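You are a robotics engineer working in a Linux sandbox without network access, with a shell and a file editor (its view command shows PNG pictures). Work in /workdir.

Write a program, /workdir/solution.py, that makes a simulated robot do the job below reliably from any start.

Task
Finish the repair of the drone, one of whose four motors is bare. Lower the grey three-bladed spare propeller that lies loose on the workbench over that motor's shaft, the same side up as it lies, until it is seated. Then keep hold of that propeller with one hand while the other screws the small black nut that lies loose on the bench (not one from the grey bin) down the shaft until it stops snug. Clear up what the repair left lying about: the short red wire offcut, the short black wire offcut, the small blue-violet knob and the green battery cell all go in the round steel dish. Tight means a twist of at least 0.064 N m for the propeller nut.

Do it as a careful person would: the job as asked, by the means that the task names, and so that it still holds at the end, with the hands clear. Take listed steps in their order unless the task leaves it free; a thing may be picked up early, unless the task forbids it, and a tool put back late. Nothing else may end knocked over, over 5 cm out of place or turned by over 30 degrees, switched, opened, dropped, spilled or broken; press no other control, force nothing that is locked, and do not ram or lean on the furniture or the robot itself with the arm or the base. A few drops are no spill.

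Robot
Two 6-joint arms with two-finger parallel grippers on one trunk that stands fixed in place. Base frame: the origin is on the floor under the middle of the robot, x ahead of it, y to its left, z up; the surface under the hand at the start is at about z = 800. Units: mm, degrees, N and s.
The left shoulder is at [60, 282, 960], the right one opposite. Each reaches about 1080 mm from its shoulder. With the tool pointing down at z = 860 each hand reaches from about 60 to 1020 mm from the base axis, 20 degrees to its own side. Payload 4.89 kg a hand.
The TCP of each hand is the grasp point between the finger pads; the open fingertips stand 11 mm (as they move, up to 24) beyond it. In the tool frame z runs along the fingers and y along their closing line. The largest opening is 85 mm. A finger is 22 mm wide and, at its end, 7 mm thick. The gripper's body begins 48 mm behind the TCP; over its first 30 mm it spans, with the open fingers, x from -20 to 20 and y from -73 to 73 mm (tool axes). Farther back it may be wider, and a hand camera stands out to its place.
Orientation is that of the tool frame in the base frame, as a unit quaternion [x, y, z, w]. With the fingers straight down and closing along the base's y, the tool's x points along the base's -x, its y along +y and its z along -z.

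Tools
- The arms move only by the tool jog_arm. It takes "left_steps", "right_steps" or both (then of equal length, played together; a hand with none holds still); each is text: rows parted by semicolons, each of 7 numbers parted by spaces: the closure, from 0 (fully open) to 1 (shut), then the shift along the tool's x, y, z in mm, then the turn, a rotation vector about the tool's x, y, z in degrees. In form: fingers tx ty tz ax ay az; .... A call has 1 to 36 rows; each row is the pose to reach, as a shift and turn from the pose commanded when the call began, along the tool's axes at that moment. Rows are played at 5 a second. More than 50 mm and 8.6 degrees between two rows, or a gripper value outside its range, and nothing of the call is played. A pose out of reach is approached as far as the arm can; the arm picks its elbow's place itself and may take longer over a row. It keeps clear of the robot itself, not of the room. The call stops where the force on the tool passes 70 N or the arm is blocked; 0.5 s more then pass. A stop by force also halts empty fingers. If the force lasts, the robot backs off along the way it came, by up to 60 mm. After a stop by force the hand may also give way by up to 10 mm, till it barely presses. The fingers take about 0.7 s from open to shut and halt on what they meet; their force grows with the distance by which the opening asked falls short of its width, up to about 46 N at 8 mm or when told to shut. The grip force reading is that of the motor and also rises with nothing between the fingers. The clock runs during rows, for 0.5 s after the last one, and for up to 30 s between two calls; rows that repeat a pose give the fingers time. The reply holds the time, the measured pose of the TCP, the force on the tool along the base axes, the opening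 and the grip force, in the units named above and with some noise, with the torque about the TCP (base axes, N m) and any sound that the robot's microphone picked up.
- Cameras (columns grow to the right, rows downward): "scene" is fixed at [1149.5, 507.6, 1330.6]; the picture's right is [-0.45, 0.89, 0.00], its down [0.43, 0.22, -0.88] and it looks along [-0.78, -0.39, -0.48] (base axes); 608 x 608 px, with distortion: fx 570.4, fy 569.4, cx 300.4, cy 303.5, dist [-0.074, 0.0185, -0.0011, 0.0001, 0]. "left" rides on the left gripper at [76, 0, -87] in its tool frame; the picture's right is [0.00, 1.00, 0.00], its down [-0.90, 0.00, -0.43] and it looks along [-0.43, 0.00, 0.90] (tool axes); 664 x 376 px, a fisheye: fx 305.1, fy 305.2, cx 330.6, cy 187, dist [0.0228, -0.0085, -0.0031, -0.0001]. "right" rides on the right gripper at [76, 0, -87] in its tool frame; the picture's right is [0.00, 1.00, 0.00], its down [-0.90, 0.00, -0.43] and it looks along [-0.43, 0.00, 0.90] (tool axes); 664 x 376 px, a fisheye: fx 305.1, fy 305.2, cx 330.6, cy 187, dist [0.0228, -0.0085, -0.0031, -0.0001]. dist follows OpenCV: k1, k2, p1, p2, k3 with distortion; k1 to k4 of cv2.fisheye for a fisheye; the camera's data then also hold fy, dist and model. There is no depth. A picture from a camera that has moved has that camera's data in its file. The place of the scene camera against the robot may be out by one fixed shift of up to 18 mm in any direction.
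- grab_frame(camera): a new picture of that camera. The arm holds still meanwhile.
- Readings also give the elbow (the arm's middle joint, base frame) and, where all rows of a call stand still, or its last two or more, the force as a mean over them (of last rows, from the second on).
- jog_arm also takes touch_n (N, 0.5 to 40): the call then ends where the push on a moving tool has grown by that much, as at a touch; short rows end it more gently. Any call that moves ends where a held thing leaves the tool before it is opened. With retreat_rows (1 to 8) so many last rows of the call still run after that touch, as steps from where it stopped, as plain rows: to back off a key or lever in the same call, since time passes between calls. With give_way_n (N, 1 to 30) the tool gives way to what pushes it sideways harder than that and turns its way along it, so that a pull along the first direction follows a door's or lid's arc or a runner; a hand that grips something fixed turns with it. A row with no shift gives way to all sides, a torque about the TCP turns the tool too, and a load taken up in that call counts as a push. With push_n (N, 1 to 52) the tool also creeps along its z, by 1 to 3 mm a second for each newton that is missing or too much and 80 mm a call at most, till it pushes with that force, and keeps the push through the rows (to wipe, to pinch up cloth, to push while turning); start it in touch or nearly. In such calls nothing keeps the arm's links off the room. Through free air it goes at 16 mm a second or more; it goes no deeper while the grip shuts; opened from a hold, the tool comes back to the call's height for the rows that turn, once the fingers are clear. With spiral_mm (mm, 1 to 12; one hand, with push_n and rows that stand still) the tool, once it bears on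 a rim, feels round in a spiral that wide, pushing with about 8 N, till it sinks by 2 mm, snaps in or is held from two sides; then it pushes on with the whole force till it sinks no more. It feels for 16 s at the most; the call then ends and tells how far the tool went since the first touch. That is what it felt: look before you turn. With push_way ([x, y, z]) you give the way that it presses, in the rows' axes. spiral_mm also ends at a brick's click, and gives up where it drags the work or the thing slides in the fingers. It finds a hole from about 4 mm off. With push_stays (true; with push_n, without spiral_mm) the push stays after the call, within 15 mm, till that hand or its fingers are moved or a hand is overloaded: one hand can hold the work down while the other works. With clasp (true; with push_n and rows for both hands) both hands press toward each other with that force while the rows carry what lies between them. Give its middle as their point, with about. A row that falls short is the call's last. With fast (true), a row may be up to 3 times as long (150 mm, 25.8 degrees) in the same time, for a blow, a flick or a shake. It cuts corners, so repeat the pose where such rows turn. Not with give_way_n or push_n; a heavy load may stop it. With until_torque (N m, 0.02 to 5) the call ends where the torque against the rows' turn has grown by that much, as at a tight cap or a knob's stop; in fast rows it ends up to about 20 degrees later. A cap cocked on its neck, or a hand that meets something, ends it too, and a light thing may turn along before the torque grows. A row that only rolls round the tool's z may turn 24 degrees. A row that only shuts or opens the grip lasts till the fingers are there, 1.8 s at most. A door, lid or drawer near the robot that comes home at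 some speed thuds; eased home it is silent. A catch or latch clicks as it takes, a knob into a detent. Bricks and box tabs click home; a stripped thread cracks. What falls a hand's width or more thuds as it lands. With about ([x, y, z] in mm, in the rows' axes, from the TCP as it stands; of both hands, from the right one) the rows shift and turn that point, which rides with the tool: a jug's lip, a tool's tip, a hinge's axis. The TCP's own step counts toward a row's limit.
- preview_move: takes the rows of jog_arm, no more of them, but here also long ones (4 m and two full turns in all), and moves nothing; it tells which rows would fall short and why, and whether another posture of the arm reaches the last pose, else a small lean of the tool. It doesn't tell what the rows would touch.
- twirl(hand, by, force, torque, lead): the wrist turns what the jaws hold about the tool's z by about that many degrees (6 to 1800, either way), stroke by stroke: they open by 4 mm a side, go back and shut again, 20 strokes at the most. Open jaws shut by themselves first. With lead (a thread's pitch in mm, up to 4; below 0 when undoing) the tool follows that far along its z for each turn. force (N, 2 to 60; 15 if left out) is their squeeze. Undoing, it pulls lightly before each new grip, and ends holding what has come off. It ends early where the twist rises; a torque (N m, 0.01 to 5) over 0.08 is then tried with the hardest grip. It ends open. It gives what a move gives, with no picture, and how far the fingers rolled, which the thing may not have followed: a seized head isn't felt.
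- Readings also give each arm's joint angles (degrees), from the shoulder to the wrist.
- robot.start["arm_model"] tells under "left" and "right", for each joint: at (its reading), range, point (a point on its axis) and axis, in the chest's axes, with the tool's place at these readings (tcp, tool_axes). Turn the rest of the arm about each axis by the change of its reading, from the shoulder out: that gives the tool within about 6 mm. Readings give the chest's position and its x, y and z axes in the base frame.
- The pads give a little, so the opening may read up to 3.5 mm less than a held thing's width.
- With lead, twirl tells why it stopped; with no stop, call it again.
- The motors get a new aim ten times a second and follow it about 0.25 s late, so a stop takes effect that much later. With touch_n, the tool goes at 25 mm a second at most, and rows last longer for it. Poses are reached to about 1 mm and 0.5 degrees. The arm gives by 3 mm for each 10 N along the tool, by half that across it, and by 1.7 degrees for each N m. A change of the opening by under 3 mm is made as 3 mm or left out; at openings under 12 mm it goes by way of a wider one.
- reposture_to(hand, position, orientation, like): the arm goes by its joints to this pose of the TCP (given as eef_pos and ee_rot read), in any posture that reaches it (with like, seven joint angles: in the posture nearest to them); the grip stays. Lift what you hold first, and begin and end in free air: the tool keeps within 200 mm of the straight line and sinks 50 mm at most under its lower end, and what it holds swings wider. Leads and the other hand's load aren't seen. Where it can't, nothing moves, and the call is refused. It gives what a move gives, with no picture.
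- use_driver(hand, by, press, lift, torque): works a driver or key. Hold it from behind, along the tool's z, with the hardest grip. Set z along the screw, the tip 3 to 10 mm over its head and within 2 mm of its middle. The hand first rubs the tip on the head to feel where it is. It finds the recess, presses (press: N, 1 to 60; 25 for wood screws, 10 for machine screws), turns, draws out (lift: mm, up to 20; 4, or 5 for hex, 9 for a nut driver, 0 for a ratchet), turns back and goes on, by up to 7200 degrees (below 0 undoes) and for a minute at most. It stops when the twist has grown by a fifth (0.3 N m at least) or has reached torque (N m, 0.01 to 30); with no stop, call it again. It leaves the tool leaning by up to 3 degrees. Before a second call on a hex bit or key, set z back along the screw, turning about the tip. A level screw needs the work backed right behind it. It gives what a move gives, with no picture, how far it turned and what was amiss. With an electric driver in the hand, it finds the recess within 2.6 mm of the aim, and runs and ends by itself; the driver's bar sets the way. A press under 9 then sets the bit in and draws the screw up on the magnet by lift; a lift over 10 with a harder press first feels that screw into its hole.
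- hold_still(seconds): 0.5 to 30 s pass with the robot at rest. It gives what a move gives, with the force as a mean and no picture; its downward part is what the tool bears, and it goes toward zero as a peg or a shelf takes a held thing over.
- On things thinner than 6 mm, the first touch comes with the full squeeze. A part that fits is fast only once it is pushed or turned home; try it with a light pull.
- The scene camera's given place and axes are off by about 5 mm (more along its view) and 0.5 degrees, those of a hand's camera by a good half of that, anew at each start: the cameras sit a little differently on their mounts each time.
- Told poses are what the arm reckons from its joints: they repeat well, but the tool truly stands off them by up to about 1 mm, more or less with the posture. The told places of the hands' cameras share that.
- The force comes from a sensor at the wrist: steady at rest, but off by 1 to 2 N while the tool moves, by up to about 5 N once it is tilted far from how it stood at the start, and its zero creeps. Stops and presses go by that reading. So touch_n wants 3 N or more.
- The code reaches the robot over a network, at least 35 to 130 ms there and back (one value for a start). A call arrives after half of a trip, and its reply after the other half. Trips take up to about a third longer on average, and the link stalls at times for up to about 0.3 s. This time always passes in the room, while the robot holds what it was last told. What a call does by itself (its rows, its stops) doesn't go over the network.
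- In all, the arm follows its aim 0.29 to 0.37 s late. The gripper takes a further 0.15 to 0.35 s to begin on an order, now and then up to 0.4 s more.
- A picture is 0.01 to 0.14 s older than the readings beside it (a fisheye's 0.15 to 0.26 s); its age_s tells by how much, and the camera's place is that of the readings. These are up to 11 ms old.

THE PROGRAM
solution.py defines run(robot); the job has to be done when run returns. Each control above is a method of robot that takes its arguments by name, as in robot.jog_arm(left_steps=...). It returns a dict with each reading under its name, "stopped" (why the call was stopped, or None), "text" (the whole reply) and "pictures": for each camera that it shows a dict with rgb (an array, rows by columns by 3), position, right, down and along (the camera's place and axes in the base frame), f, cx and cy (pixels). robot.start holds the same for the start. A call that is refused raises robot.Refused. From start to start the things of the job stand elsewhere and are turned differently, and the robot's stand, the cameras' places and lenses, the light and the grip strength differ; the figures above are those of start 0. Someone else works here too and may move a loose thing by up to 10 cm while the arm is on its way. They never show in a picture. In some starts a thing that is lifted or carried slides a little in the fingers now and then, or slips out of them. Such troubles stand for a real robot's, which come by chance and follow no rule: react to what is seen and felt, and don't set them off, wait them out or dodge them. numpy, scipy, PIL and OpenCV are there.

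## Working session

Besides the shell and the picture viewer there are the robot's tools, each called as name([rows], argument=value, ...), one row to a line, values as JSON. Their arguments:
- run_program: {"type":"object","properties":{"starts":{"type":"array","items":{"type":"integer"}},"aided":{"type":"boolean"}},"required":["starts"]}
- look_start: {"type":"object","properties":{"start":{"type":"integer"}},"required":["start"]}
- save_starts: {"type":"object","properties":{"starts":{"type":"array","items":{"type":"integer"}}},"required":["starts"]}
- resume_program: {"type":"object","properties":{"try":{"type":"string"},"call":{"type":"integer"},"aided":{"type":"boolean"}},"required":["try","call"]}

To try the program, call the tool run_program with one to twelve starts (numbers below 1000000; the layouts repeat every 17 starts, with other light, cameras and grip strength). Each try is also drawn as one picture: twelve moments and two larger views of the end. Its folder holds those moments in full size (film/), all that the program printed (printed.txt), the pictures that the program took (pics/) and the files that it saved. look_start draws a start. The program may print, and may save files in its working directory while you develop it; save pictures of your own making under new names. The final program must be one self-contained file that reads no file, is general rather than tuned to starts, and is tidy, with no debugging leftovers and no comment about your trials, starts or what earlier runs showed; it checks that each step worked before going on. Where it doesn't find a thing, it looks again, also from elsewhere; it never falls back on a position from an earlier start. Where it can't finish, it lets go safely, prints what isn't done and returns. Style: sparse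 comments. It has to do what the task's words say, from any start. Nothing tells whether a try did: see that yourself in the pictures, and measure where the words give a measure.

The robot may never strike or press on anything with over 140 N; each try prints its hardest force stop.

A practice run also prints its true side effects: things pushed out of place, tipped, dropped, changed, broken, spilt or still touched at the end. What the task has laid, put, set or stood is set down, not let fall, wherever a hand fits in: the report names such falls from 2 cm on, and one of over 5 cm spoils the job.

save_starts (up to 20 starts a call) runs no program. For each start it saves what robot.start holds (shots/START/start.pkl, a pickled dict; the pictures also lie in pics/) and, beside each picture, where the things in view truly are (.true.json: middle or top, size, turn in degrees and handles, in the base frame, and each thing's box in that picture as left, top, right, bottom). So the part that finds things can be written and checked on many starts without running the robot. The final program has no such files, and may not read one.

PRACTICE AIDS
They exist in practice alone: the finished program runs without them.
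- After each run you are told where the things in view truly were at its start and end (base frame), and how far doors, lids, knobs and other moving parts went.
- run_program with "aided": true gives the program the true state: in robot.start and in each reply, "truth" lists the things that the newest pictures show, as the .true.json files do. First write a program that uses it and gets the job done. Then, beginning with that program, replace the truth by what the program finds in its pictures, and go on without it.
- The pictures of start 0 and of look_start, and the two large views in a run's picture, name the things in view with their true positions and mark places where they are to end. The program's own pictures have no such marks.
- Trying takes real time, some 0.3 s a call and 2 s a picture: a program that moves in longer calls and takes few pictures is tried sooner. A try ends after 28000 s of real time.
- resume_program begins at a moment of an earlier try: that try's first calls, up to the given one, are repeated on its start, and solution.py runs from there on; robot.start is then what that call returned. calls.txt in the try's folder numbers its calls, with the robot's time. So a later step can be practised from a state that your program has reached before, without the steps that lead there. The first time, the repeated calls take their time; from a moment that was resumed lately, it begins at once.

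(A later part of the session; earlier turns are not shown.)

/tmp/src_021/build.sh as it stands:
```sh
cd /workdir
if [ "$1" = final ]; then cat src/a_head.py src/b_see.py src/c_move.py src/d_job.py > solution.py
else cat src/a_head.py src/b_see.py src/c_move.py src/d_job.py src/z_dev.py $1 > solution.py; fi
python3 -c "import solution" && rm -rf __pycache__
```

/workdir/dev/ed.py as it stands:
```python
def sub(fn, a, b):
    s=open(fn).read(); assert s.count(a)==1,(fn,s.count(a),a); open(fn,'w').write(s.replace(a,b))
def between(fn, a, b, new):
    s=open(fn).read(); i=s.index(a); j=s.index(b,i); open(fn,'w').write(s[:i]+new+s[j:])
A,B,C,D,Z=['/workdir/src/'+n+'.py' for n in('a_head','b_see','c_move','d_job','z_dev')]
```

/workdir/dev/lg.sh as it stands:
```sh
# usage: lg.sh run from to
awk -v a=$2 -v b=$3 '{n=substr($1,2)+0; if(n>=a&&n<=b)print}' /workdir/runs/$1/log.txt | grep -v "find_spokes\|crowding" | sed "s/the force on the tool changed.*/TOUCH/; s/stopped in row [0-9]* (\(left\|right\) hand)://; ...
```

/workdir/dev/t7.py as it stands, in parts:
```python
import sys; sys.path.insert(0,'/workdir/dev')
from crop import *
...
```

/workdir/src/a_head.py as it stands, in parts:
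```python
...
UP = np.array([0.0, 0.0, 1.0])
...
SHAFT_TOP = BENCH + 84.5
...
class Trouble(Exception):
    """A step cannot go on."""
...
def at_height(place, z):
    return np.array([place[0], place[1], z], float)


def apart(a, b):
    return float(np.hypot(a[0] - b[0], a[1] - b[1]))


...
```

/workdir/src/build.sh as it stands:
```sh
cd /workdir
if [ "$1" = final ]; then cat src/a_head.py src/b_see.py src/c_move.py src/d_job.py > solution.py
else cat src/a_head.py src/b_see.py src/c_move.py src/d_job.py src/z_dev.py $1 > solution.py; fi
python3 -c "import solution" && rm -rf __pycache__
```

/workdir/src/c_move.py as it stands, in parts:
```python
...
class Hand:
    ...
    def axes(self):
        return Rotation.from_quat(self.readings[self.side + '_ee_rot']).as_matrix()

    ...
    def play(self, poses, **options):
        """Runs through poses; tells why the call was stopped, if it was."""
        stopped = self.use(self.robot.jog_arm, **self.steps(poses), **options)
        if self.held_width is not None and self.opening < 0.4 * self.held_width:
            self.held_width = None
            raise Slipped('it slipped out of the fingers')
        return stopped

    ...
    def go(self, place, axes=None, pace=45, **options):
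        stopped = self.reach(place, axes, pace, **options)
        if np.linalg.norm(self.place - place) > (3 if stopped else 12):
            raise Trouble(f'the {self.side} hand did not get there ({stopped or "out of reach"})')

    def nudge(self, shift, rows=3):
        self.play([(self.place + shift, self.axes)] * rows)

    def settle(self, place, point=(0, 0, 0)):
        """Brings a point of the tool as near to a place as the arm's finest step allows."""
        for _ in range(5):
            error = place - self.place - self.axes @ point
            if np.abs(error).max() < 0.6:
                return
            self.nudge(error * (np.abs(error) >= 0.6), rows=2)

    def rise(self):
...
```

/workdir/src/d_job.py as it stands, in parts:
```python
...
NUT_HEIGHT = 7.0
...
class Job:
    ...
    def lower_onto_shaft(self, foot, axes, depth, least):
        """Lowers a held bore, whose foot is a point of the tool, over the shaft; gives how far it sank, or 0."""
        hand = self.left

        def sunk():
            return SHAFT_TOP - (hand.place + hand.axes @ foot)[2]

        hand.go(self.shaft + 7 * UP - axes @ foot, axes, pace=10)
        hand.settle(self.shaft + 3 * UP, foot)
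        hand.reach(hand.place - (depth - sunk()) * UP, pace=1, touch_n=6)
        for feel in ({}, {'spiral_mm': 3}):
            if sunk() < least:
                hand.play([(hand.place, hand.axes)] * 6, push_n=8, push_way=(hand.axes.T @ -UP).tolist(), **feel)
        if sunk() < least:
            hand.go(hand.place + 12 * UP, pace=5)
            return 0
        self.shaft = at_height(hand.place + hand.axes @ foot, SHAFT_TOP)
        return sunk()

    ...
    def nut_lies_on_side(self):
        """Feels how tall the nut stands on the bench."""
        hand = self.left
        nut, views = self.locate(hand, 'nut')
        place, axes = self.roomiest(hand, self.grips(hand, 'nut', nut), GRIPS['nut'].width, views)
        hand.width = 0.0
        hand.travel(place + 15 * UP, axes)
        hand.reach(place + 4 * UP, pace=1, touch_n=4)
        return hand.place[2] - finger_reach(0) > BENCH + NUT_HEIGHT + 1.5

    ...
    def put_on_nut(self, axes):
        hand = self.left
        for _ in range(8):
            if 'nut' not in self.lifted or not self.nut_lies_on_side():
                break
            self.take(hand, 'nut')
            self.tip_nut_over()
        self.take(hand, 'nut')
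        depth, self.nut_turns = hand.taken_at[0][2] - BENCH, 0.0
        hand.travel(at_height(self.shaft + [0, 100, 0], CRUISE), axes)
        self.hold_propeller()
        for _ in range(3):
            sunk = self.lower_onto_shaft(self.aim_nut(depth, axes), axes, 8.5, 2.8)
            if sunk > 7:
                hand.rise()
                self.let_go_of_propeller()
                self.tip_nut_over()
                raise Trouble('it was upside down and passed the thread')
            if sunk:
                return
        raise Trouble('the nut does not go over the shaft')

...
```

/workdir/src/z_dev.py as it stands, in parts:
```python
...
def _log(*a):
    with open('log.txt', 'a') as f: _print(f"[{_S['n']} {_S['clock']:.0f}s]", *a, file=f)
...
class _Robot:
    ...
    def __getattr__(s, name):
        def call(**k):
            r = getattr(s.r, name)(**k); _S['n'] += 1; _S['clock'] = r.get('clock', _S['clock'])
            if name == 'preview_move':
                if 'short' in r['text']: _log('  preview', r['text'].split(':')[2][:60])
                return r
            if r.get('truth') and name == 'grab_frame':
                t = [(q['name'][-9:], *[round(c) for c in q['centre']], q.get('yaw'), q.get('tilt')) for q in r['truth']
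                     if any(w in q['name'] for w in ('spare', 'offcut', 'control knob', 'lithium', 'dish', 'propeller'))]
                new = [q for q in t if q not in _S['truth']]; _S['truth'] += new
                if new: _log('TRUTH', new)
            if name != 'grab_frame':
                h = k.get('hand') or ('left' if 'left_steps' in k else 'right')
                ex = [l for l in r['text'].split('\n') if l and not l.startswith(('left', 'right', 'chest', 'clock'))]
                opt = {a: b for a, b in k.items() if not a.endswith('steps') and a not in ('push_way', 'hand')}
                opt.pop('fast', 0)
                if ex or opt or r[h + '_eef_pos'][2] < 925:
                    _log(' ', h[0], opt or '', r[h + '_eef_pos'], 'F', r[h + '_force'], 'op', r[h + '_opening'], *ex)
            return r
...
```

View /workdir/v/a.png

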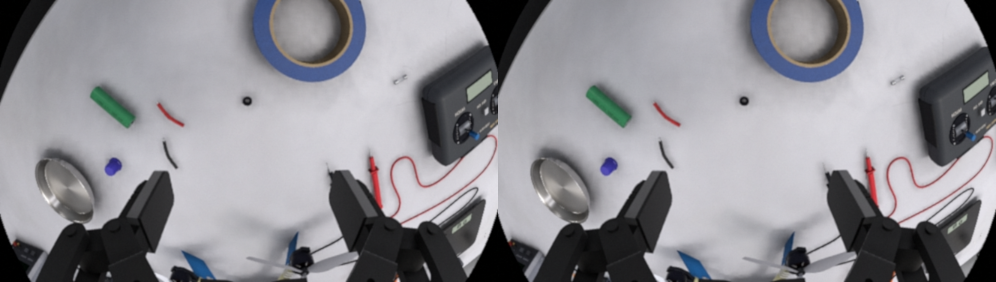

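```bash
cd /workdir; sh dev/lg.sh 028_start9 66 76 200 | grep -v "find_\|preview"; sh dev/lg.sh 028_start16 60 72 200 | grep -v "find_\|preview"; grep -n "left the tool" -B3 -A5 runs/028_start9/log.txt | grep -v "crowding\|preview" | cut -c1-150;  grep -c preview runs/028_start9/log.txt; grep -h preview runs/028_*/log.txt | cut -d']' -f2 | sort | uniq -c; grep -h "op .*" runs/028_start9/log.txt | awk '/roomiest/{next} {print}' | grep -o "op [0-9.]*$" | sort | uniq -c | sort -k3 -n | awk '$3>5&&$3<12' | tr '\n' ' '
```

```text
[66 114s] TRUTH [('propeller', 716, 23, 897, 68.0, 3)]
[66 114s] aim_hub () -> [-9.07 -0.52 18.43]
[67 116s]   l  [700.2, -22.4, 920.2] F [0.9, -0.9, -0.1] op 12.9
[68 118s]   l  [701.3, -22.1, 915.7] F [0.0, -1.3, 0.0] op 12.9
[69 120s]   l t6 [701.2, -21.8, 914.3] F [0.9, -1.3, 1.5] op 12.9  TOUCH
[70 122s]   l {'push_n': 8} [701.1, -21.7, 914.2] F [0.1, -1.1, 8.3] op 12.9
[71 128s]   l {'push_n': 8, 'spiral_mm': 3} [699.6, -21.4, 900.2] F [0.1, -1.1, 2.4] op 12.9 the left tool went since the first touch: [-1.7, 0.5, -13.9]  it sank and bears again, or is held from two 
[71 128s] lower_onto_shaft () -> 12.78
[72 129s]   l  [699.6, -21.3, 900.1] F [0.4, -1.0, 6.8] op 12.9
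[73 130s]   l  [699.6, -21.3, 900.0] F [-0.4, -0.8, 10.3] op 12.9
[74 131s]   l  [699.6, -21.3, 899.9] F [-0.7, -0.7, 16.1] op 12.9
[75 132s]   l  [699.1, -21.1, 898.9] F [-2.6, 0.1, 17.7] op 12.9 heard: snap
[76 134s]   l  [699.2, -21.2, 899.0] F [-1.9, 1.1, 5.0] op 12.9
[60 108s]   l  [744.9, 123.9, 921.5] F [2.0, 0.9, -1.3] op 13.3
[61 108s] TRUTH [('propeller', 761, 124, 898, 68.0, 1), ('eller nut', 570, 50, 803, 180.0, 0)]
[61 108s] aim_hub () -> [-9.69 -0.71 17.04]
[62 111s]   l  [751.1, 77.8, 919.5] F [1.7, 1.4, -1.3] op 13.3
[63 112s]   l  [751.3, 77.7, 914.9] F [1.8, 1.0, -1.1] op 13.3
[64 116s]   l t6 [751.1, 77.9, 897.5] F [2.2, 1.1, 2.6] op 13.3
[64 116s] lower_onto_shaft () -> 14.60
[65 118s]   l  [751.1, 78.0, 897.4] F [1.6, 0.8, 7.1] op 13.3
[66 119s]   l  [751.3, 78.0, 897.4] F [1.4, 0.9, 10.5] op 13.3
[67 120s]   l  [751.6, 78.1, 897.3] F [0.9, 1.1, 15.7] op 13.3
[68 121s]   l  [751.5, 78.3, 897.2] F [1.8, -0.3, 19.5] op 13.3
[69 122s]   l  [751.3, 78.0, 896.0] F [0.0, 2.1, 23.2] op 13.3 heard: snap
[70 124s]   l  [751.5, 77.9, 896.1] F [1.8, 0.8, 3.2] op 13.3
[71 126s]   l  [751.5, 77.9, 896.1] F [1.8, 1.2, -1.0] op 26.0
155-[229 310s]   l {'touch_n': 8} [517.0, 20.1, 830.0] F [0.1, -0.4, 1.0] op 19.6
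156-[230 311s]   l {'touch_n': 6} [517.3, 20.3, 826.3] F [0.2, -0.3, 1.2] op 19.6
157-[231 313s]   l  [517.2, 20.3, 826.4] F [0.3, -0.2, 2.1] op 7.3
158:[232 315s]   l  [516.1, 20.0, 869.0] F [0.1, -0.2, 0.5] op 0.0 stopped in row 6 (left hand): the held thing left the tool; the commanded pose is n
159-[237 319s] TRUTH [('eller nut', 492, -33, 803, 59.0, 0)]
160-[247 330s] agreed (nut) -> S([492.66 -32.82 802.  ] a-78 s3.00)
162-[248 330s] roomiest () -> ([492.66 -32.82 826.09],yaw-36/lean0)
163-[250 336s]   l  [492.4, -32.6, 840.9] F [0.0, -0.1, 1.5] op 0.0
175
      2    preview  joint 3 at its end (1 is at the shoulder); short by 10.0 mm
      3    preview  joint 3 at its end (1 is at the shoulder); short by 11.0 mm
      1    preview  joint 3 at its end (1 is at the shoulder); short by 13.0 mm
      1    preview  joint 3 at its end (1 is at the shoulder); short by 14.0 mm
      1    preview  joint 3 at its end (1 is at the shoulder); short by 15.0 mm
      1    preview  joint 3 at its end (1 is at the shoulder); short by 17.0 mm
      2    preview  joint 3 at its end (1 is at the shoulder); short by 18.0 mm
      7    preview  joint 3 at its end (1 is at the shoulder); short by 19.0 mm
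      4    preview  joint 3 at its end (1 is at the shoulder); short by 20.0 mm
      1    preview  joint 3 at its end (1 is at the shoulder); short by 21.0 mm
      1    preview  joint 3 at its end (1 is at the shoulder); short by 22.0 mm
      1    preview  joint 3 at its end (1 is at the shoulder); short by 23.0 mm
      6    preview  joint 3 at its end (1 is at the shoulder); short by 24.0 mm
      1    preview  joint 3 at its end (1 is at the shoulder); short by 26.0 mm
      2    preview  joint 3 at its end (1 is at the shoulder); short by 29.0 mm
      1    preview  joint 3 at its end (1 is at the shoulder); short by 3.0 mm 
      3    preview  joint 3 at its end (1 is at the shoulder); short by 30.0 mm
      3    preview  joint 3 at its end (1 is at the shoulder); short by 31.0 mm
      2    preview  joint 3 at its end (1 is at the shoulder); short by 32.0 mm
      1    preview  joint 3 at its end (1 is at the shoulder); short by 34.0 mm
      1    preview  joint 3 at its end (1 is at the shoulder); short by 35.0 mm
      1    preview  joint 3 at its end (1 is at the shoulder); short by 36.0 mm
      1    preview  joint 3 at its end (1 is at the shoulder); short by 37.0 mm
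      1    preview  joint 3 at its end (1 is at the shoulder); short by 39.0 mm
      1    preview  joint 3 at its end (1 is at the shoulder); short by 4.0 mm 
      1    preview  joint 3 at its end (1 is at the shoulder); short by 40.0 mm
      2    preview  joint 3 at its end (1 is at the shoulder); short by 41.0 mm
      3    preview  joint 3 at its end (1 is at the shoulder); short by 42.0 mm
      6    preview  joint 3 at its end (1 is at the shoulder); short by 43.0 mm
      2    preview  joint 3 at its end (1 is at the shoulder); short by 44.0 mm
      5    preview  joint 3 at its end (1 is at the shoulder); short by 45.0 mm
      1    preview  joint 3 at its end (1 is at the shoulder); short by 46.0 mm
      1    preview  joint 3 at its end (1 is at the shoulder); short by 47.0 mm
      1    preview  joint 3 at its end (1 is at the shoulder); short by 49.0 mm
      5    preview  joint 3 at its end (1 is at the shoulder); short by 50.0 mm
      1    preview  joint 3 at its end (1 is at the shoulder); short by 51.0 mm
      1    preview  joint 3 at its end (1 is at the shoulder); short by 53.0 mm
      3    preview  joint 3 at its end (1 is at the shoulder); short by 54.0 mm
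      2    preview  joint 3 at its end (1 is at the shoulder); short by 55.0 mm
      1    preview  joint 3 at its end (1 is at the shoulder); short by 57.0 mm
      3    preview  joint 3 at its end (1 is at the shoulder); short by 59.0 mm
      1    preview  joint 3 at its end (1 is at the shoulder); short by 6.0 mm 
      1    preview  joint 3 at its end (1 is at the shoulder); short by 60.0 mm
      2    preview  joint 3 at its end (1 is at the shoulder); short by 62.0 mm
      4    preview  joint 3 at its end (1 is at the shoulder); short by 63.0 mm
      1    preview  joint 3 at its end (1 is at the shoulder); short by 64.0 mm
      3    preview  joint 3 at its end (1 is at the shoulder); short by 65.0 mm
      2    preview  joint 3 at its end (1 is at the shoulder); short by 66.0 mm
      1    preview  joint 3 at its end (1 is at the shoulder); short by 67.0 mm
      2    preview  joint 3 at its end (1 is at the shoulder); short by 68.0 mm
      2    preview  joint 3 at its end (1 is at the shoulder); short by 69.0 mm
      2    preview  joint 3 at its end (1 is at the shoulder); short by 7.0 mm 
      1    preview  joint 3 at its end (1 is at the shoulder); short by 70.0 mm
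      1    preview  joint 3 at its end (1 is at the shoulder); short by 71.0 mm
      1    preview  joint 3 at its end (1 is at the shoulder); short by 72.0 mm
      2    preview  joint 3 at its end (1 is at the shoulder); short by 73.0 mm
      1    preview  joint 3 at its end (1 is at the shoulder); short by 74.0 mm
      1    preview  joint 3 at its end (1 is at the shoulder); short by 8.0 mm 
      1    preview  the arm is stretched; short by 16.0 mm and 6.0 degrees; ano
      1    preview  the arm is stretched; short by 25.0 mm and 7.0 degrees; ano
      1    preview  the arm is stretched; short by 25.0 mm and 8.0 degrees; ano
      1    preview  the arm is stretched; short by 33.0 mm and 13.0 degrees; an
      1    preview  the arm is stretched; short by 36.0 mm and 10.0 degrees; an
      2    preview  the arm is stretched; short by 36.0 mm and 9.0 degrees; ano
      2    preview  the arm is stretched; short by 37.0 mm and 9.0 degrees; ano
      1    preview  the arm is stretched; short by 38.0 mm and 19.0 degrees; an
      1    preview  the arm is stretched; short by 38.0 mm and 9.0 degrees; ano
      1    preview  the arm is stretched; short by 4.0 mm and 1.0 degrees; anot
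      1    preview  the arm is stretched; short by 48.0 mm and 12.0 degrees; an
      1    preview  the arm is stretched; short by 52.0 mm and 12.0 degrees; an
      1    preview  the arm would meet the other arm; short by 10.0 mm and 13.0
      2    preview  the arm would meet the other arm; short by 10.0 mm and 4.0 
      2    preview  the arm would meet the other arm; short by 10.0 mm and 6.0 
      1    preview  the arm would meet the other arm; short by 11.0 mm and 8.0 
      1    preview  the arm would meet the other arm; short by 12.0 mm and 0.0 
      1    preview  the arm would meet the other arm; short by 12.0 mm and 11.0
      4    preview  the arm would meet the other arm; short by 12.0 mm and 7.0 
      1    preview  the arm would meet the other arm; short by 13.0 mm and 0.0 
      1    preview  the arm would meet the other arm; short by 13.0 mm and 7.0 
      1    preview  the arm would meet the other arm; short by 13.0 mm and 8.0 
      3    preview  the arm would meet the other arm; short by 14.0 mm and 0.0 
      2    preview  the arm would meet the other arm; short by 14.0 mm and 11.0
      1    preview  the arm would meet the other arm; short by 14.0 mm and 12.0
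      1    preview  the arm would meet the other arm; short by 14.0 mm and 13.0
      1    preview  the arm would meet the other arm; short by 14.0 mm and 8.0 
      2    preview  the arm would meet the other arm; short by 15.0 mm and 11.0
      2    preview  the arm would meet the other arm; short by 15.0 mm and 12.0
      1    preview  the arm would meet the other arm; short by 15.0 mm and 8.0 
      1    preview  the arm would meet the other arm; short by 15.0 mm and 9.0 
      1    preview  the arm would meet the other arm; short by 16.0 mm and 10.0
      1    preview  the arm would meet the other arm; short by 17.0 mm and 10.0
      1    preview  the arm would meet the other arm; short by 17.0 mm and 9.0 
      3    preview  the arm would meet the other arm; short by 18.0 mm and 10.0
      2    preview  the arm would meet the other arm; short by 18.0 mm and 11.0
      2    preview  the arm would meet the other arm; short by 18.0 mm and 9.0 
      1    preview  the arm would meet the other arm; short by 19.0 mm and 10.0
      3    preview  the arm would meet the other arm; short by 19.0 mm and 11.0
      2    preview  the arm would meet the other arm; short by 19.0 mm and 9.0 
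      1    preview  the arm would meet the other arm; short by 20.0 mm and 10.0
      1    preview  the arm would meet the other arm; short by 20.0 mm and 11.0
      1    preview  the arm would meet the other arm; short by 21.0 mm and 8.0 
      1    preview  the arm would meet the other arm; short by 22.0 mm and 15.0
      1    preview  the arm would meet the other arm; short by 22.0 mm and 8.0 
      1    preview  the arm would meet the other arm; short by 23.0 mm and 8.0 
      1    preview  the arm would meet the other arm; short by 24.0 mm and 22.0
      1    preview  the arm would meet the other arm; short by 24.0 mm and 7.0 
      1    preview  the arm would meet the other arm; short by 27.0 mm and 15.0
      1    preview  the arm would meet the other arm; short by 29.0 mm and 20.0
      1    preview  the arm would meet the other arm; short by 30.0 mm and 21.0
      2    preview  the arm would meet the other arm; short by 30.0 mm and 22.0
      3    preview  the arm would meet the other arm; short by 32.0 mm and 21.0
      2    preview  the arm would meet the other arm; short by 33.0 mm and 22.0
      1    preview  the arm would meet the other arm; short by 35.0 mm and 10.0
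      1    preview  the arm would meet the other arm; short by 35.0 mm and 19.0
      1    preview  the arm would meet the other arm; short by 36.0 mm and 19.0
      1    preview  the arm would meet the other arm; short by 52.0 mm and 15.0
      1    preview  the arm would meet the other arm; short by 77.0 mm and 21.0
      3    preview  the arm would meet the other arm; short by 8.0 mm and 0.0 d
      1    preview  the arm would meet the other arm; short by 8.0 mm and 4.0 d
      3    preview  the arm would meet the other arm; short by 9.0 mm and 0.0 d
      1    preview  the arm would meet the other arm; short by 9.0 mm and 4.0 d
      5 op 6.6       9 op 7.3      20 op 8.0      23 op 9.1       7 op 10.5       2 op 10.8 
```

```bash
cd /workdir; cat > /tmp/e.py <<'EOF'
import sys; sys.path.insert(0,'/workdir/dev')
from ed import *
sub(C,'''    def nudge(self, shift, rows=3):
        self.play([(self.place + shift, self.axes)] * rows)
''','''    def nudge(self, shift, rows=3, **options):
        return self.play([(self.place + shift, self.axes)] * rows, **options)
''')
sub(C,'''            self.nudge(error * (np.abs(error) >= 0.6), rows=2)
''','''            if self.nudge(error * (np.abs(error) >= 0.6), rows=2, touch_n=8):
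                raise Trouble('something is in the way')
''')
sub(D,'''                hand.play([(hand.place, hand.axes)] * 6, push_n=8, push_way=(hand.axes.T @ -UP).tolist(), **feel)
        if sunk() < least:
            hand.go(hand.place + 12 * UP, pace=5)
            return 0
        self.shaft = at_height(hand.place + hand.axes @ foot, SHAFT_TOP)
''','''                hand.nudge(0, rows=6, push_n=8, push_way=(hand.axes.T @ -UP).tolist(), **feel)
        bore = at_height(hand.place + hand.axes @ foot, SHAFT_TOP)
        if sunk() < least or apart(bore, self.shaft) > 5:
            hand.go(hand.place + (sunk() + 10) * UP, pace=5)
            return 0
        self.shaft = bore
''')
sub(D,"axes, 8.5, 2.8)","axes, 8.5, 3.3)")
sub(D,"BENCH + NUT_HEIGHT + 1.5","BENCH + NUT_HEIGHT + 0.5")
sub(Z,"if 'short' in r['text']: _log('  preview', r['text'].split(':')[2][:60])","if 'short' in r['text']: _log('  preview', r['text'].split(':')[2].split(';')[0])")
EOF
python3 /tmp/e.py; sh src/build.sh; cat > dev/sum.sh <<'EOF'
# usage: sum.sh runprefix : one short block per run
for r in /workdir/runs/$1_*; do
echo "== $(basename $r) spirals $(grep -c spiral_mm $r/log.txt) previews $(grep -c preview $r/log.txt) sunk $(grep -o 'lower_onto_shaft () -> .*' $r/log.txt | cut -d' ' -f4 | tr '\n' ' ') rolled $(grep -o 'rolled: [0-9]*' $r/log.txt | cut -d' ' -f2 | tr '\n' ' ') endz $(grep 'twist at' $r/log.txt | grep -o '[0-9.]*\] F' | cut -d']' -f1 | tr '\n' ' ') snap $(grep -c 'heard: snap' $r/log.txt) thud $(grep -c thud $r/log.txt) calR $(grep 'calibrate right' $r/log.txt | grep -o 'res.*')"
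done
EOF
```

```text
(no output)
```

run_program(starts=[6,10,16,14,17,18,22,26], aided=true)

```text
start 6: the program ran to its end; ended at 539 s after 254 calls; force stops 0; side effects: none; picture: runs/029_start6/film.png
truly, at the start (base frame, mm): drone motor middle [752.0, 27.0, 859.0], turned to 0.0 degrees (shut 0.0, open 360.0); clockwise spare propeller middle [482.0, 403.0, 805.0], turned 145.0 degrees; lithium cell middle [412.0, -44.0, 809.0], turned -48.0 degrees; steel parts dish middle [496.0, -175.0, 815.0], turned -172.0 degrees; control knob middle [495.0, -71.0, 810.0], turned -171.0 degrees; wire offcut middle [536.0, 64.0, 802.0], turned -89.0 degrees; wire offcut middle [568.0, -59.0, 802.0], turned -43.0 degrees; pitch stick middle [688.0, 314.0, 861.0], turned to 0.0 degrees (shut -28.0, open 28.0); throttle stick middle [676.0, 406.0, 858.0], turned to -28.0 degrees (shut -28.0, open 28.0); radio power switch middle [684.0, 364.0, 846.0], slid to -0.0 (shut 0.0, open 8.0); arming switch middle [721.0, 422.0, 858.0], turned to -0.0 degrees (shut 0.0, open 40.0); radio transmitter middle [690.0, 360.0, 821.0], turned -90.0 degrees; glass fuse middle [596.0, 250.0, 802.0], turned -90.0 degrees; propeller nut middle [701.0, -160.0, 879.0], turned 180.0 degrees; anticlockwise propeller middle [692.0, -147.0, 873.0], turned 180.0 degrees; deep kit box catch middle [635.0, -304.0, 854.0], turned to 90.0 degrees (shut 0.0, open 90.0)
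truly, at the end (base frame, mm): drone motor middle [752.0, 28.0, 859.0], turned to 2.6 degrees (shut 0.0, open 360.0); clockwise spare propeller middle [743.0, 14.0, 873.0], turned -58.0 degrees; lithium cell middle [527.0, -177.0, 823.0], turned 0.0 degrees; steel parts dish middle [496.0, -175.0, 815.0], turned -172.0 degrees; control knob middle [467.0, -177.0, 824.0], turned 164.0 degrees; wire offcut middle [488.0, -155.0, 816.0], turned -79.0 degrees; wire offcut middle [491.0, -200.0, 816.0], turned 101.0 degrees; deep kit box catch middle [601.0, -385.0, 854.0], turned to 90.0 degrees (shut 0.0, open 90.0); servo plug middle [616.0, -388.0, 857.0], turned 167.0 degrees; servo lead middle [663.0, -436.0, 863.0]; supply power button middle [540.0, -646.0, 829.0], slid to -0.0 (shut 0.0, open 3.0); plastic cell tub middle [585.0, 575.0, 818.0], turned -176.0 degrees; voltage knob middle [483.0, -728.0, 884.0], turned to 0.0 degrees (shut 0.0, open 270.0); deep kit box catch middle [635.0, -304.0, 854.0], turned to 90.0 degrees (shut 0.0, open 90.0); throttle stick middle [676.0, 406.0, 858.0], turned to -28.0 degrees (shut -28.0, open 28.0); output button middle [521.0, -679.0, 829.0], slid to -0.0 (shut 0.0, open 3.0)
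truly, parts that move: drone motor turns from 0 (shut) to 360 (open) degrees: 0 at the start, 0 to 2.6 on the way, 2.6 at the end; pitch stick turns from -28 (shut) to 28 (open) degrees: 0 at the start, 0 to 0 on the way, 0 at the end; throttle stick turns from -28 (shut) to 28 (open) degrees: -28 at the start, -28 to -28 on the way, -28 at the end; radio power switch slides from 0 (shut) to 8 (open) mm: -0 at the start, -0 to -0 on the way, -0 at the end; arming switch turns from 0 (shut) to 40 (open) degrees: -0 at the start, -0 to -0 on the way, -0 at the end; deep kit box catch turns from 0 (shut) to 90 (open) degrees: 90 at the start, 90 to 90 on the way, 90 at the end; deep kit box catch turns from 0 (shut) to 90 (open) degrees: 90 at the start, 90 to 90 on the way, 90 at the end; supply power button slides from 0 (shut) to 3 (open) mm: -0 at the start, -0 to -0 on the way, -0 at the end
[254] real 856 cpu 51 clock 538.5

start 10: the program ran to its end; ended at 538 s after 259 calls; force stops 0; side effects: none; picture: runs/029_start10/film.png
truly, at the start (base frame, mm): drone motor middle [752.0, 27.0, 859.0], turned to 0.0 degrees (shut 0.0, open 360.0); clockwise spare propeller middle [382.0, 385.0, 805.0], turned -139.0 degrees; lithium cell middle [300.0, -107.0, 809.0], turned -94.0 degrees; steel parts dish middle [409.0, -256.0, 815.0], turned -71.0 degrees; control knob middle [415.0, -110.0, 810.0], turned 25.0 degrees; wire offcut middle [508.0, -18.0, 802.0], turned -84.0 degrees; wire offcut middle [570.0, -207.0, 802.0], turned 47.0 degrees; deep kit box catch middle [635.0, -304.0, 854.0], turned to 90.0 degrees (shut 0.0, open 90.0); propeller nut middle [701.0, -160.0, 879.0], turned 180.0 degrees; anticlockwise propeller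 middle [692.0, -147.0, 873.0], turned 180.0 degrees; joystick module middle [662.0, -344.0, 851.0], turned 67.0 degrees; thumb stick middle [675.0, -350.0, 851.0], turned to -0.0 degrees (shut -25.0, open 25.0); servo plug middle [616.0, -388.0, 857.0], turned 167.0 degrees; deep kit box catch middle [601.0, -385.0, 854.0], turned to 90.0 degrees (shut 0.0, open 90.0); drone motor middle [701.0, -160.0, 859.0], turned to -0.0 degrees (shut 0.0, open 360.0); buzzer middle [705.0, -336.0, 846.0], turned 170.0 degrees
truly, at the end (base frame, mm): drone motor middle [752.0, 27.0, 859.0], turned to -1.9 degrees (shut 0.0, open 360.0); clockwise spare propeller middle [768.0, 28.0, 873.0], turned 67.0 degrees; lithium cell middle [428.0, -258.0, 823.0], turned -180.0 degrees; steel parts dish middle [409.0, -256.0, 815.0], turned -71.0 degrees; control knob middle [379.0, -256.0, 824.0], turned -46.0 degrees; wire offcut middle [403.0, -234.0, 816.0], turned 79.0 degrees; wire offcut middle [400.0, -278.0, 816.0], turned -101.0 degrees; deep kit box catch middle [601.0, -385.0, 854.0], turned to 90.0 degrees (shut 0.0, open 90.0); servo plug middle [616.0, -388.0, 857.0], turned 167.0 degrees; servo lead middle [663.0, -436.0, 863.0]; supply power button middle [540.0, -646.0, 829.0], slid to -0.0 (shut 0.0, open 3.0); plastic cell tub middle [585.0, 575.0, 818.0], turned -176.0 degrees; voltage knob middle [483.0, -728.0, 884.0], turned to 0.0 degrees (shut 0.0, open 270.0); deep kit box catch middle [635.0, -304.0, 854.0], turned to 90.0 degrees (shut 0.0, open 90.0); throttle stick middle [676.0, 406.0, 858.0], turned to -28.0 degrees (shut -28.0, open 28.0); output button middle [521.0, -679.0, 829.0], slid to -0.0 (shut 0.0, open 3.0)
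truly, parts that move: drone motor turns from 0 (shut) to 360 (open) degrees: 0 at the start, -2 to 0 on the way, -1.9 at the end; deep kit box catch turns from 0 (shut) to 90 (open) degrees: 90 at the start, 90 to 90 on the way, 90 at the end; thumb stick turns from -25 (shut) to 25 (open) degrees: -0 at the start, -0 to -0 on the way, -0 at the end; deep kit box catch turns from 0 (shut) to 90 (open) degrees: 90 at the start, 90 to 90 on the way, 90 at the end; drone motor turns from 0 (shut) to 360 (open) degrees: -0 at the start, -0 to -0 on the way, 0 at the end; drone motor turns from 0 (shut) to 360 (open) degrees: 0 at the start, -1.9 to 0 on the way, -1.9 at the end; supply power button slides from 0 (shut) to 3 (open) mm: -0 at the start, -0 to -0 on the way, -0 at the end; voltage knob turns from 0 (shut) to 270 (open) degrees: 0 at the start, 0 to 0 on the way, 0 at the end
[259] real 862 cpu 50 clock 538.2

start 16: the program ran to its end; ended at 544 s after 256 calls; force stops 0; side effects: none; picture: runs/029_start16/film.png
truly, at the start (base frame, mm): drone motor middle [752.0, 77.0, 859.0], turned to 0.0 degrees (shut 0.0, open 360.0); clockwise spare propeller middle [467.0, 433.0, 805.0], turned -83.0 degrees; lithium cell middle [410.0, -88.0, 809.0], turned -166.0 degrees; steel parts dish middle [444.0, -211.0, 815.0], turned 95.0 degrees; control knob middle [532.0, -61.0, 810.0], turned 159.0 degrees; wire offcut middle [470.0, 26.0, 802.0], turned 161.0 degrees; wire offcut middle [580.0, 9.0, 802.0], turned 168.0 degrees; deep kit box catch middle [635.0, -254.0, 854.0], turned to 90.0 degrees (shut 0.0, open 90.0); servo plug middle [616.0, -338.0, 857.0], turned 167.0 degrees; deep kit box catch middle [601.0, -335.0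, 854.0], turned to 90.0 degrees (shut 0.0, open 90.0); joystick module middle [662.0, -294.0, 851.0], turned 67.0 degrees; thumb stick middle [675.0, -300.0, 851.0], turned to -0.0 degrees (shut -25.0, open 25.0); servo lead middle [663.0, -386.0, 863.0]; buzzer middle [706.0, -286.0, 846.0], turned 170.0 degrees; servo horn middle [687.0, -391.0, 866.0], turned to -0.0 degrees (shut -90.0, open 90.0); relay middle [705.0, -328.0, 846.0], turned 170.0 degrees
truly, at the end (base frame, mm): drone motor middle [752.0, 77.0, 859.0], turned to 2.5 degrees (shut 0.0, open 360.0); clockwise spare propeller middle [768.0, 77.0, 873.0], turned 66.0 degrees; lithium cell middle [472.0, -211.0, 823.0], turned -180.0 degrees; steel parts dish middle [444.0, -211.0, 815.0], turned 95.0 degrees; control knob middle [415.0, -211.0, 824.0], turned 104.0 degrees; wire offcut middle [440.0, -186.0, 816.0], turned 79.0 degrees; wire offcut middle [436.0, -233.0, 816.0], turned -102.0 degrees; voltage knob middle [483.0, -678.0, 884.0], turned to 0.0 degrees (shut 0.0, open 270.0); supply power button middle [540.0, -596.0, 829.0], slid to -0.0 (shut 0.0, open 3.0); deep kit box catch middle [601.0, -335.0, 854.0], turned to 90.0 degrees (shut 0.0, open 90.0); servo plug middle [616.0, -338.0, 857.0], turned 167.0 degrees; output button middle [521.0, -629.0, 829.0], slid to -0.0 (shut 0.0, open 3.0); servo lead middle [663.0, -386.0, 863.0]; marker pen middle [330.0, -660.0, 809.0], turned -100.0 degrees; bench power supply middle [561.0, -670.0, 864.0], turned -120.0 degrees; throttle stick middle [676.0, 456.0, 858.0], turned to -28.0 degrees (shut -28.0, open 28.0)
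truly, parts that move: drone motor turns from 0 (shut) to 360 (open) degrees: 0 at the start, 0 to 2.6 on the way, 2.5 at the end; deep kit box catch turns from 0 (shut) to 90 (open) degrees: 90 at the start, 90 to 90 on the way, 90 at the end; deep kit box catch turns from 0 (shut) to 90 (open) degrees: 90 at the start, 90 to 90 on the way, 90 at the end; thumb stick turns from -25 (shut) to 25 (open) degrees: -0 at the start, -0 to -0 on the way, -0 at the end; servo horn turns from -90 (shut) to 90 (open) degrees: -0 at the start, -0 to -0 on the way, -0 at the end; voltage knob turns from 0 (shut) to 270 (open) degrees: 0 at the start, 0 to 0 on the way, 0 at the end; pitch stick turns from -28 (shut) to 28 (open) degrees: 0 at the start, 0 to 0 on the way, 0 at the end; supply power button slides from 0 (shut) to 3 (open) mm: -0 at the start, -0 to -0 on the way, -0 at the end
[256] real 906 cpu 51 clock 543.8

start 14: the program ran to its end; ended at 615 s after 267 calls; force stops 0; side effects: none; picture: runs/029_start14/film.png
truly, at the start (base frame, mm): drone motor middle [702.0, -23.0, 859.0], turned to 0.0 degrees (shut 0.0, open 360.0); clockwise spare propeller middle [452.0, 335.0, 805.0], turned -114.0 degrees; lithium cell middle [298.0, -173.0, 809.0], turned 155.0 degrees; steel parts dish middle [403.0, -358.0, 815.0], turned 127.0 degrees; control knob middle [508.0, -137.0, 810.0], turned 173.0 degrees; wire offcut middle [484.0, -46.0, 802.0], turned 75.0 degrees; wire offcut middle [562.0, -238.0, 802.0], turned 19.0 degrees; deep kit box catch middle [586.0, -354.0, 854.0], turned to 90.0 degrees (shut 0.0, open 90.0); joystick module middle [612.0, -394.0, 851.0], turned 67.0 degrees; thumb stick middle [625.0, -400.0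, 851.0], turned to -0.0 degrees (shut -25.0, open 25.0); servo plug middle [566.0, -438.0, 857.0], turned 167.0 degrees; deep kit box catch middle [551.0, -434.0, 854.0], turned to 90.0 degrees (shut 0.0, open 90.0); propeller nut middle [651.0, -210.0, 879.0], turned -180.0 degrees; buzzer middle [656.0, -386.0, 846.0], turned 170.0 degrees; sensor board middle [631.0, -338.0, 833.0], turned -113.0 degrees; anticlockwise propeller middle [642.0, -197.0, 873.0], turned -180.0 degrees
truly, at the end (base frame, mm): drone motor middle [703.0, -23.0, 859.0], turned to 75.1 degrees (shut 0.0, open 360.0); clockwise spare propeller middle [719.0, -24.0, 873.0], turned 63.0 degrees; lithium cell middle [439.0, -359.0, 823.0], turned 180.0 degrees; steel parts dish middle [403.0, -358.0, 815.0], turned 127.0 degrees; control knob middle [375.0, -359.0, 824.0], turned 109.0 degrees; wire offcut middle [395.0, -337.0, 816.0], turned -79.0 degrees; wire offcut middle [396.0, -380.0, 816.0], turned -102.0 degrees; deep kit box catch middle [551.0, -434.0, 854.0], turned to 90.0 degrees (shut 0.0, open 90.0); servo plug middle [566.0, -438.0, 857.0], turned 167.0 degrees; servo lead middle [613.0, -486.0, 863.0]; deep kit box catch middle [586.0, -354.0, 854.0], turned to 90.0 degrees (shut 0.0, open 90.0); plastic cell tub middle [535.0, 525.0, 818.0], turned -176.0 degrees; joystick module middle [612.0, -394.0, 851.0], turned 67.0 degrees; thumb stick middle [625.0, -400.0, 851.0], turned to -0.0 degrees (shut -25.0, open 25.0); throttle stick middle [626.0, 356.0, 858.0], turned to -28.0 degrees (shut -28.0, open 28.0); servo middle [643.0, -489.0, 851.0], turned 173.0 degrees
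truly, parts that move: drone motor turns from 0 (shut) to 360 (open) degrees: 0 at the start, 0 to 75.6 on the way, 75.1 at the end; deep kit box catch turns from 0 (shut) to 90 (open) degrees: 90 at the start, 90 to 90 on the way, 90 at the end; thumb stick turns from -25 (shut) to 25 (open) degrees: -0 at the start, -0 to -0 on the way, -0 at the end; deep kit box catch turns from 0 (shut) to 90 (open) degrees: 90 at the start, 90 to 90 on the way, 90 at the end; pitch stick turns from -28 (shut) to 28 (open) degrees: 0 at the start, 0 to 0 on the way, 0 at the end; deep kit box catch turns from 0 (shut) to 90 (open) degrees: 90 at the start, 90 to 90 on the way, 90 at the end; radio power switch slides from 0 (shut) to 8 (open) mm: -0 at the start, -0 to -0 on the way, -0 at the end; throttle stick turns from -28 (shut) to 28 (open) degrees: -28 at the start, -28 to -28 on the way, -28 at the end
[267] real 1004 cpu 53 clock 614.5

start 17: the program ran to its end; ended at 617 s after 270 calls; force stops 0; side effects: none; picture: runs/029_start17/film.png
truly, at the start (base frame, mm): drone motor middle [752.0, 77.0, 859.0], turned to 0.0 degrees (shut 0.0, open 360.0); clockwise spare propeller middle [481.0, 427.0, 805.0], turned -15.0 degrees; lithium cell middle [319.0, -85.0, 809.0], turned 17.0 degrees; steel parts dish middle [481.0, -291.0, 815.0], turned -122.0 degrees; control knob middle [386.0, -76.0, 810.0], turned -37.0 degrees; wire offcut middle [436.0, 1.0, 802.0], turned -35.0 degrees; wire offcut middle [503.0, -39.0, 802.0], turned -57.0 degrees; propeller nut middle [701.0, -110.0, 879.0], turned 180.0 degrees; deep kit box catch middle [635.0, -254.0, 854.0], turned to 90.0 degrees (shut 0.0, open 90.0); anticlockwise propeller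 middle [692.0, -97.0, 873.0], turned 180.0 degrees; drone motor middle [701.0, -110.0, 859.0], turned to -0.0 degrees (shut 0.0, open 360.0); joystick module middle [662.0, -294.0, 851.0], turned 67.0 degrees; thumb stick middle [675.0, -300.0, 851.0], turned to -0.0 degrees (shut -25.0, open 25.0); sensor board middle [681.0, -239.0, 833.0], turned -113.0 degrees; buzzer middle [706.0, -286.0, 846.0], turned 170.0 degrees; servo plug middle [616.0, -338.0, 857.0], turned 167.0 degrees
truly, at the end (base frame, mm): drone motor middle [751.0, 76.0, 859.0], turned to -42.3 degrees (shut 0.0, open 360.0); clockwise spare propeller middle [742.0, 90.0, 873.0], turned -171.0 degrees; lithium cell middle [517.0, -292.0, 823.0], turned 180.0 degrees; steel parts dish middle [481.0, -291.0, 815.0], turned -122.0 degrees; control knob middle [452.0, -291.0, 824.0], turned -69.0 degrees; wire offcut middle [475.0, -268.0, 816.0], turned 78.0 degrees; wire offcut middle [473.0, -313.0, 816.0], turned -101.0 degrees; voltage knob middle [483.0, -678.0, 884.0], turned to 0.0 degrees (shut 0.0, open 270.0); supply power button middle [540.0, -596.0, 829.0], slid to -0.0 (shut 0.0, open 3.0); deep kit box catch middle [601.0, -335.0, 854.0], turned to 90.0 degrees (shut 0.0, open 90.0); servo plug middle [616.0, -338.0, 857.0], turned 167.0 degrees; output button middle [521.0, -629.0, 829.0], slid to -0.0 (shut 0.0, open 3.0); servo lead middle [663.0, -386.0, 863.0]; marker pen middle [330.0, -660.0, 809.0], turned -100.0 degrees; bench power supply middle [561.0, -670.0, 864.0], turned -120.0 degrees; throttle stick middle [676.0, 456.0, 858.0], turned to -28.0 degrees (shut -28.0, open 28.0)
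truly, parts that move: drone motor turns from 0 (shut) to 360 (open) degrees: 0 at the start, 0 to 0 on the way, -0 at the end; deep kit box catch turns from 0 (shut) to 90 (open) degrees: 90 at the start, 90 to 90 on the way, 90 at the end; drone motor turns from 0 (shut) to 360 (open) degrees: -0 at the start, -0 to -0 on the way, 0 at the end; thumb stick turns from -25 (shut) to 25 (open) degrees: -0 at the start, -0 to -0 on the way, -0 at the end; drone motor turns from 0 (shut) to 360 (open) degrees: 0 at the start, -42.9 to 0 on the way, -42.3 at the end; pitch stick turns from -28 (shut) to 28 (open) degrees: 0 at the start, 0 to 0 on the way, 0 at the end; supply power button slides from 0 (shut) to 3 (open) mm: -0 at the start, -0 to -0 on the way, -0 at the end; output button slides from 0 (shut) to 3 (open) mm: -0 at the start, -0 to -0 on the way, -0 at the end
[270] real 1010 cpu 53 clock 616.9

start 18: the program ran to its end; ended at 589 s after 286 calls; force stops 0; side effects: none; picture: runs/029_start18/film.png
truly, at the start (base frame, mm): drone motor middle [802.0, 77.0, 859.0], turned to 0.0 degrees (shut 0.0, open 360.0); clockwise spare propeller middle [517.0, 402.0, 805.0], turned -157.0 degrees; lithium cell middle [494.0, -18.0, 809.0], turned -81.0 degrees; steel parts dish middle [538.0, -263.0, 815.0], turned -100.0 degrees; control knob middle [600.0, -68.0, 810.0], turned 84.0 degrees; wire offcut middle [565.0, 54.0, 802.0], turned -4.0 degrees; wire offcut middle [704.0, -142.0, 802.0], turned -95.0 degrees; deep kit box catch middle [651.0, -335.0, 854.0], turned to 90.0 degrees (shut 0.0, open 90.0); servo plug middle [666.0, -338.0, 857.0], turned 167.0 degrees; deep kit box catch middle [685.0, -254.0, 854.0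], turned to 90.0 degrees (shut 0.0, open 90.0); joystick module middle [712.0, -294.0, 851.0], turned 67.0 degrees; thumb stick middle [725.0, -300.0, 851.0], turned to -0.0 degrees (shut -25.0, open 25.0); servo lead middle [713.0, -386.0, 863.0]; buzzer middle [756.0, -286.0, 846.0], turned 170.0 degrees; servo horn middle [737.0, -391.0, 866.0], turned to -0.0 degrees (shut -90.0, open 90.0); sensor board middle [731.0, -239.0, 833.0], turned -113.0 degrees
truly, at the end (base frame, mm): drone motor middle [803.0, 78.0, 859.0], turned to -4.5 degrees (shut 0.0, open 360.0); clockwise spare propeller middle [819.0, 79.0, 873.0], turned 69.0 degrees; lithium cell middle [552.0, -265.0, 823.0], turned 180.0 degrees; steel parts dish middle [538.0, -263.0, 815.0], turned -100.0 degrees; control knob middle [510.0, -263.0, 824.0], turned 63.0 degrees; wire offcut middle [533.0, -240.0, 816.0], turned 78.0 degrees; wire offcut middle [530.0, -283.0, 816.0], turned -81.0 degrees; voltage knob middle [533.0, -678.0, 884.0], turned to 0.0 degrees (shut 0.0, open 270.0); marker pen middle [380.0, -660.0, 809.0], turned -100.0 degrees; supply power button middle [590.0, -596.0, 829.0], slid to -0.0 (shut 0.0, open 3.0); output button middle [571.0, -629.0, 829.0], slid to -0.0 (shut 0.0, open 3.0); deep kit box catch middle [651.0, -335.0, 854.0], turned to 90.0 degrees (shut 0.0, open 90.0); servo plug middle [666.0, -338.0, 857.0], turned 167.0 degrees; masking tape middle [540.0, 220.0, 812.0], turned 180.0 degrees; bench power supply middle [611.0, -671.0, 864.0], turned -120.0 degrees; servo lead middle [713.0, -386.0, 863.0]
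truly, parts that move: drone motor turns from 0 (shut) to 360 (open) degrees: 0 at the start, -4.5 to 0 on the way, -4.5 at the end; deep kit box catch turns from 0 (shut) to 90 (open) degrees: 90 at the start, 90 to 90 on the way, 90 at the end; deep kit box catch turns from 0 (shut) to 90 (open) degrees: 90 at the start, 90 to 90 on the way, 90 at the end; thumb stick turns from -25 (shut) to 25 (open) degrees: -0 at the start, -0 to -0 on the way, -0 at the end; servo horn turns from -90 (shut) to 90 (open) degrees: -0 at the start, -0 to -0 on the way, -0 at the end; voltage knob turns from 0 (shut) to 270 (open) degrees: 0 at the start, 0 to 0 on the way, 0 at the end; supply power button slides from 0 (shut) to 3 (open) mm: -0 at the start, -0 to -0 on the way, -0 at the end; pitch stick turns from -28 (shut) to 28 (open) degrees: 0 at the start, 0 to 0 on the way, 0 at the end
[196] put the black wire in the dish: the fingers did not close on it
[286] real 941 cpu 60 clock 588.7

start 22: the program ran to its end; ended at 533 s after 255 calls; force stops 0; side effects: none; picture: runs/029_start22/film.png
truly, at the start (base frame, mm): drone motor middle [702.0, 77.0, 859.0], turned to 0.0 degrees (shut 0.0, open 360.0); clockwise spare propeller middle [421.0, 389.0, 805.0], turned 169.0 degrees; lithium cell middle [302.0, -89.0, 809.0], turned -28.0 degrees; steel parts dish middle [382.0, -226.0, 815.0], turned -53.0 degrees; control knob middle [407.0, 14.0, 810.0], turned -27.0 degrees; wire offcut middle [492.0, 31.0, 802.0], turned -81.0 degrees; wire offcut middle [568.0, -61.0, 802.0], turned -134.0 degrees; servo horn middle [637.0, -391.0, 866.0], turned to -0.0 degrees (shut -90.0, open 90.0); membrane keypad middle [687.0, -335.0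, 848.0], turned 170.0 degrees; relay middle [655.0, -328.0, 846.0], turned 170.0 degrees; thumb stick middle [625.0, -300.0, 851.0], turned to -0.0 degrees (shut -25.0, open 25.0); buzzer middle [656.0, -286.0, 846.0], turned 170.0 degrees; servo lead middle [613.0, -386.0, 863.0]; joystick module middle [612.0, -294.0, 851.0], turned 67.0 degrees; servo middle [643.0, -389.0, 851.0], turned 173.0 degrees; antistatic packet middle [675.0, -315.0, 834.0], turned 157.0 degrees
truly, at the end (base frame, mm): drone motor middle [702.0, 77.0, 859.0], turned to 27.0 degrees (shut 0.0, open 360.0); clockwise spare propeller middle [694.0, 91.0, 873.0], turned -174.0 degrees; lithium cell middle [398.0, -226.0, 823.0], turned 0.0 degrees; steel parts dish middle [382.0, -226.0, 815.0], turned -53.0 degrees; control knob middle [353.0, -226.0, 824.0], turned -68.0 degrees; wire offcut middle [372.0, -204.0, 816.0], turned -79.0 degrees; wire offcut middle [372.0, -247.0, 816.0], turned -101.0 degrees; deep kit box catch middle [551.0, -335.0, 854.0], turned to 90.0 degrees (shut 0.0, open 90.0); servo plug middle [566.0, -338.0, 857.0], turned 167.0 degrees; supply power button middle [490.0, -596.0, 829.0], slid to -0.0 (shut 0.0, open 3.0); voltage knob middle [433.0, -678.0, 884.0], turned to 0.0 degrees (shut 0.0, open 270.0); servo lead middle [613.0, -386.0, 863.0]; output button middle [471.0, -629.0, 829.0], slid to -0.0 (shut 0.0, open 3.0); throttle stick middle [626.0, 456.0, 858.0], turned to -28.0 degrees (shut -28.0, open 28.0); radio power switch middle [634.0, 414.0, 846.0], slid to -0.0 (shut 0.0, open 8.0); bench power supply middle [511.0, -670.0, 864.0], turned -120.0 degrees
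truly, parts that move: drone motor turns from 0 (shut) to 360 (open) degrees: 0 at the start, 0 to 27 on the way, 27 at the end; servo horn turns from -90 (shut) to 90 (open) degrees: -0 at the start, -0 to -0 on the way, -0 at the end; thumb stick turns from -25 (shut) to 25 (open) degrees: -0 at the start, -0 to -0 on the way, -0 at the end; pitch stick turns from -28 (shut) to 28 (open) degrees: 0 at the start, 0 to 0 on the way, 0 at the end; deep kit box catch turns from 0 (shut) to 90 (open) degrees: 90 at the start, 90 to 90 on the way, 90 at the end; radio power switch slides from 0 (shut) to 8 (open) mm: -0 at the start, -0 to -0 on the way, -0 at the end; supply power button slides from 0 (shut) to 3 (open) mm: -0 at the start, -0 to -0 on the way, -0 at the end; throttle stick turns from -28 (shut) to 28 (open) degrees: -28 at the start, -28 to -28 on the way, -28 at the end
[255] real 873 cpu 51 clock 532.7

start 26: the program ran to its end; ended at 552 s after 270 calls; force stops 0; side effects: none; picture: runs/029_start26/film.png
truly, at the start (base frame, mm): drone motor middle [702.0, -23.0, 859.0], turned to 0.0 degrees (shut 0.0, open 360.0); clockwise spare propeller middle [348.0, 300.0, 805.0], turned -59.0 degrees; lithium cell middle [393.0, -114.0, 809.0], turned -74.0 degrees; steel parts dish middle [432.0, -298.0, 815.0], turned 149.0 degrees; control knob middle [453.0, -179.0, 810.0], turned -148.0 degrees; wire offcut middle [445.0, -61.0, 802.0], turned -166.0 degrees; wire offcut middle [484.0, -96.0, 802.0], turned 165.0 degrees; propeller nut middle [651.0, -210.0, 879.0], turned 180.0 degrees; anticlockwise propeller middle [642.0, -197.0, 873.0], turned 180.0 degrees; deep kit box catch middle [585.0, -354.0, 854.0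], turned to 90.0 degrees (shut 0.0, open 90.0); drone motor middle [651.0, -210.0, 859.0], turned to -0.0 degrees (shut 0.0, open 360.0); joystick module middle [612.0, -394.0, 851.0], turned 67.0 degrees; sensor board middle [631.0, -339.0, 833.0], turned -113.0 degrees; thumb stick middle [625.0, -400.0, 851.0], turned to -0.0 degrees (shut -25.0, open 25.0); deep kit box catch middle [551.0, -435.0, 854.0], turned to 90.0 degrees (shut 0.0, open 90.0); servo plug middle [566.0, -438.0, 857.0], turned 167.0 degrees
truly, at the end (base frame, mm): drone motor middle [702.0, -23.0, 859.0], turned to -0.7 degrees (shut 0.0, open 360.0); clockwise spare propeller middle [694.0, -8.0, 873.0], turned -175.0 degrees; lithium cell middle [468.0, -299.0, 823.0], turned 0.0 degrees; steel parts dish middle [432.0, -298.0, 815.0], turned 149.0 degrees; control knob middle [401.0, -297.0, 824.0], turned 136.0 degrees; wire offcut middle [425.0, -276.0, 816.0], turned 78.0 degrees; wire offcut middle [422.0, -318.0, 816.0], turned -101.0 degrees; deep kit box catch middle [551.0, -435.0, 854.0], turned to 90.0 degrees (shut 0.0, open 90.0); servo plug middle [566.0, -438.0, 857.0], turned 167.0 degrees; servo lead middle [613.0, -486.0, 863.0]; plastic cell tub middle [535.0, 525.0, 818.0], turned -176.0 degrees; deep kit box catch middle [585.0, -354.0, 854.0], turned to 90.0 degrees (shut 0.0, open 90.0); joystick module middle [612.0, -394.0, 851.0], turned 67.0 degrees; thumb stick middle [625.0, -400.0, 851.0], turned to -0.0 degrees (shut -25.0, open 25.0); throttle stick middle [626.0, 356.0, 858.0], turned to -28.0 degrees (shut -28.0, open 28.0); servo middle [643.0, -489.0, 851.0], turned 173.0 degrees
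truly, parts that move: drone motor turns from 0 (shut) to 360 (open) degrees: 0 at the start, -0.9 to 0 on the way, -0.7 at the end; deep kit box catch turns from 0 (shut) to 90 (open) degrees: 90 at the start, 90 to 90 on the way, 90 at the end; drone motor turns from 0 (shut) to 360 (open) degrees: -0 at the start, -0 to -0 on the way, 0 at the end; thumb stick turns from -25 (shut) to 25 (open) degrees: -0 at the start, -0 to -0 on the way, -0 at the end; deep kit box catch turns from 0 (shut) to 90 (open) degrees: 90 at the start, 90 to 90 on the way, 90 at the end; drone motor turns from 0 (shut) to 360 (open) degrees: 0 at the start, -0.7 to 0 on the way, -0.7 at the end; pitch stick turns from -28 (shut) to 28 (open) degrees: 0 at the start, 0 to 0 on the way, 0 at the end; servo horn turns from -90 (shut) to 90 (open) degrees: -0 at the start, -0 to -0 on the way, -0 at the end
[270] real 924 cpu 53 clock 551.9
```

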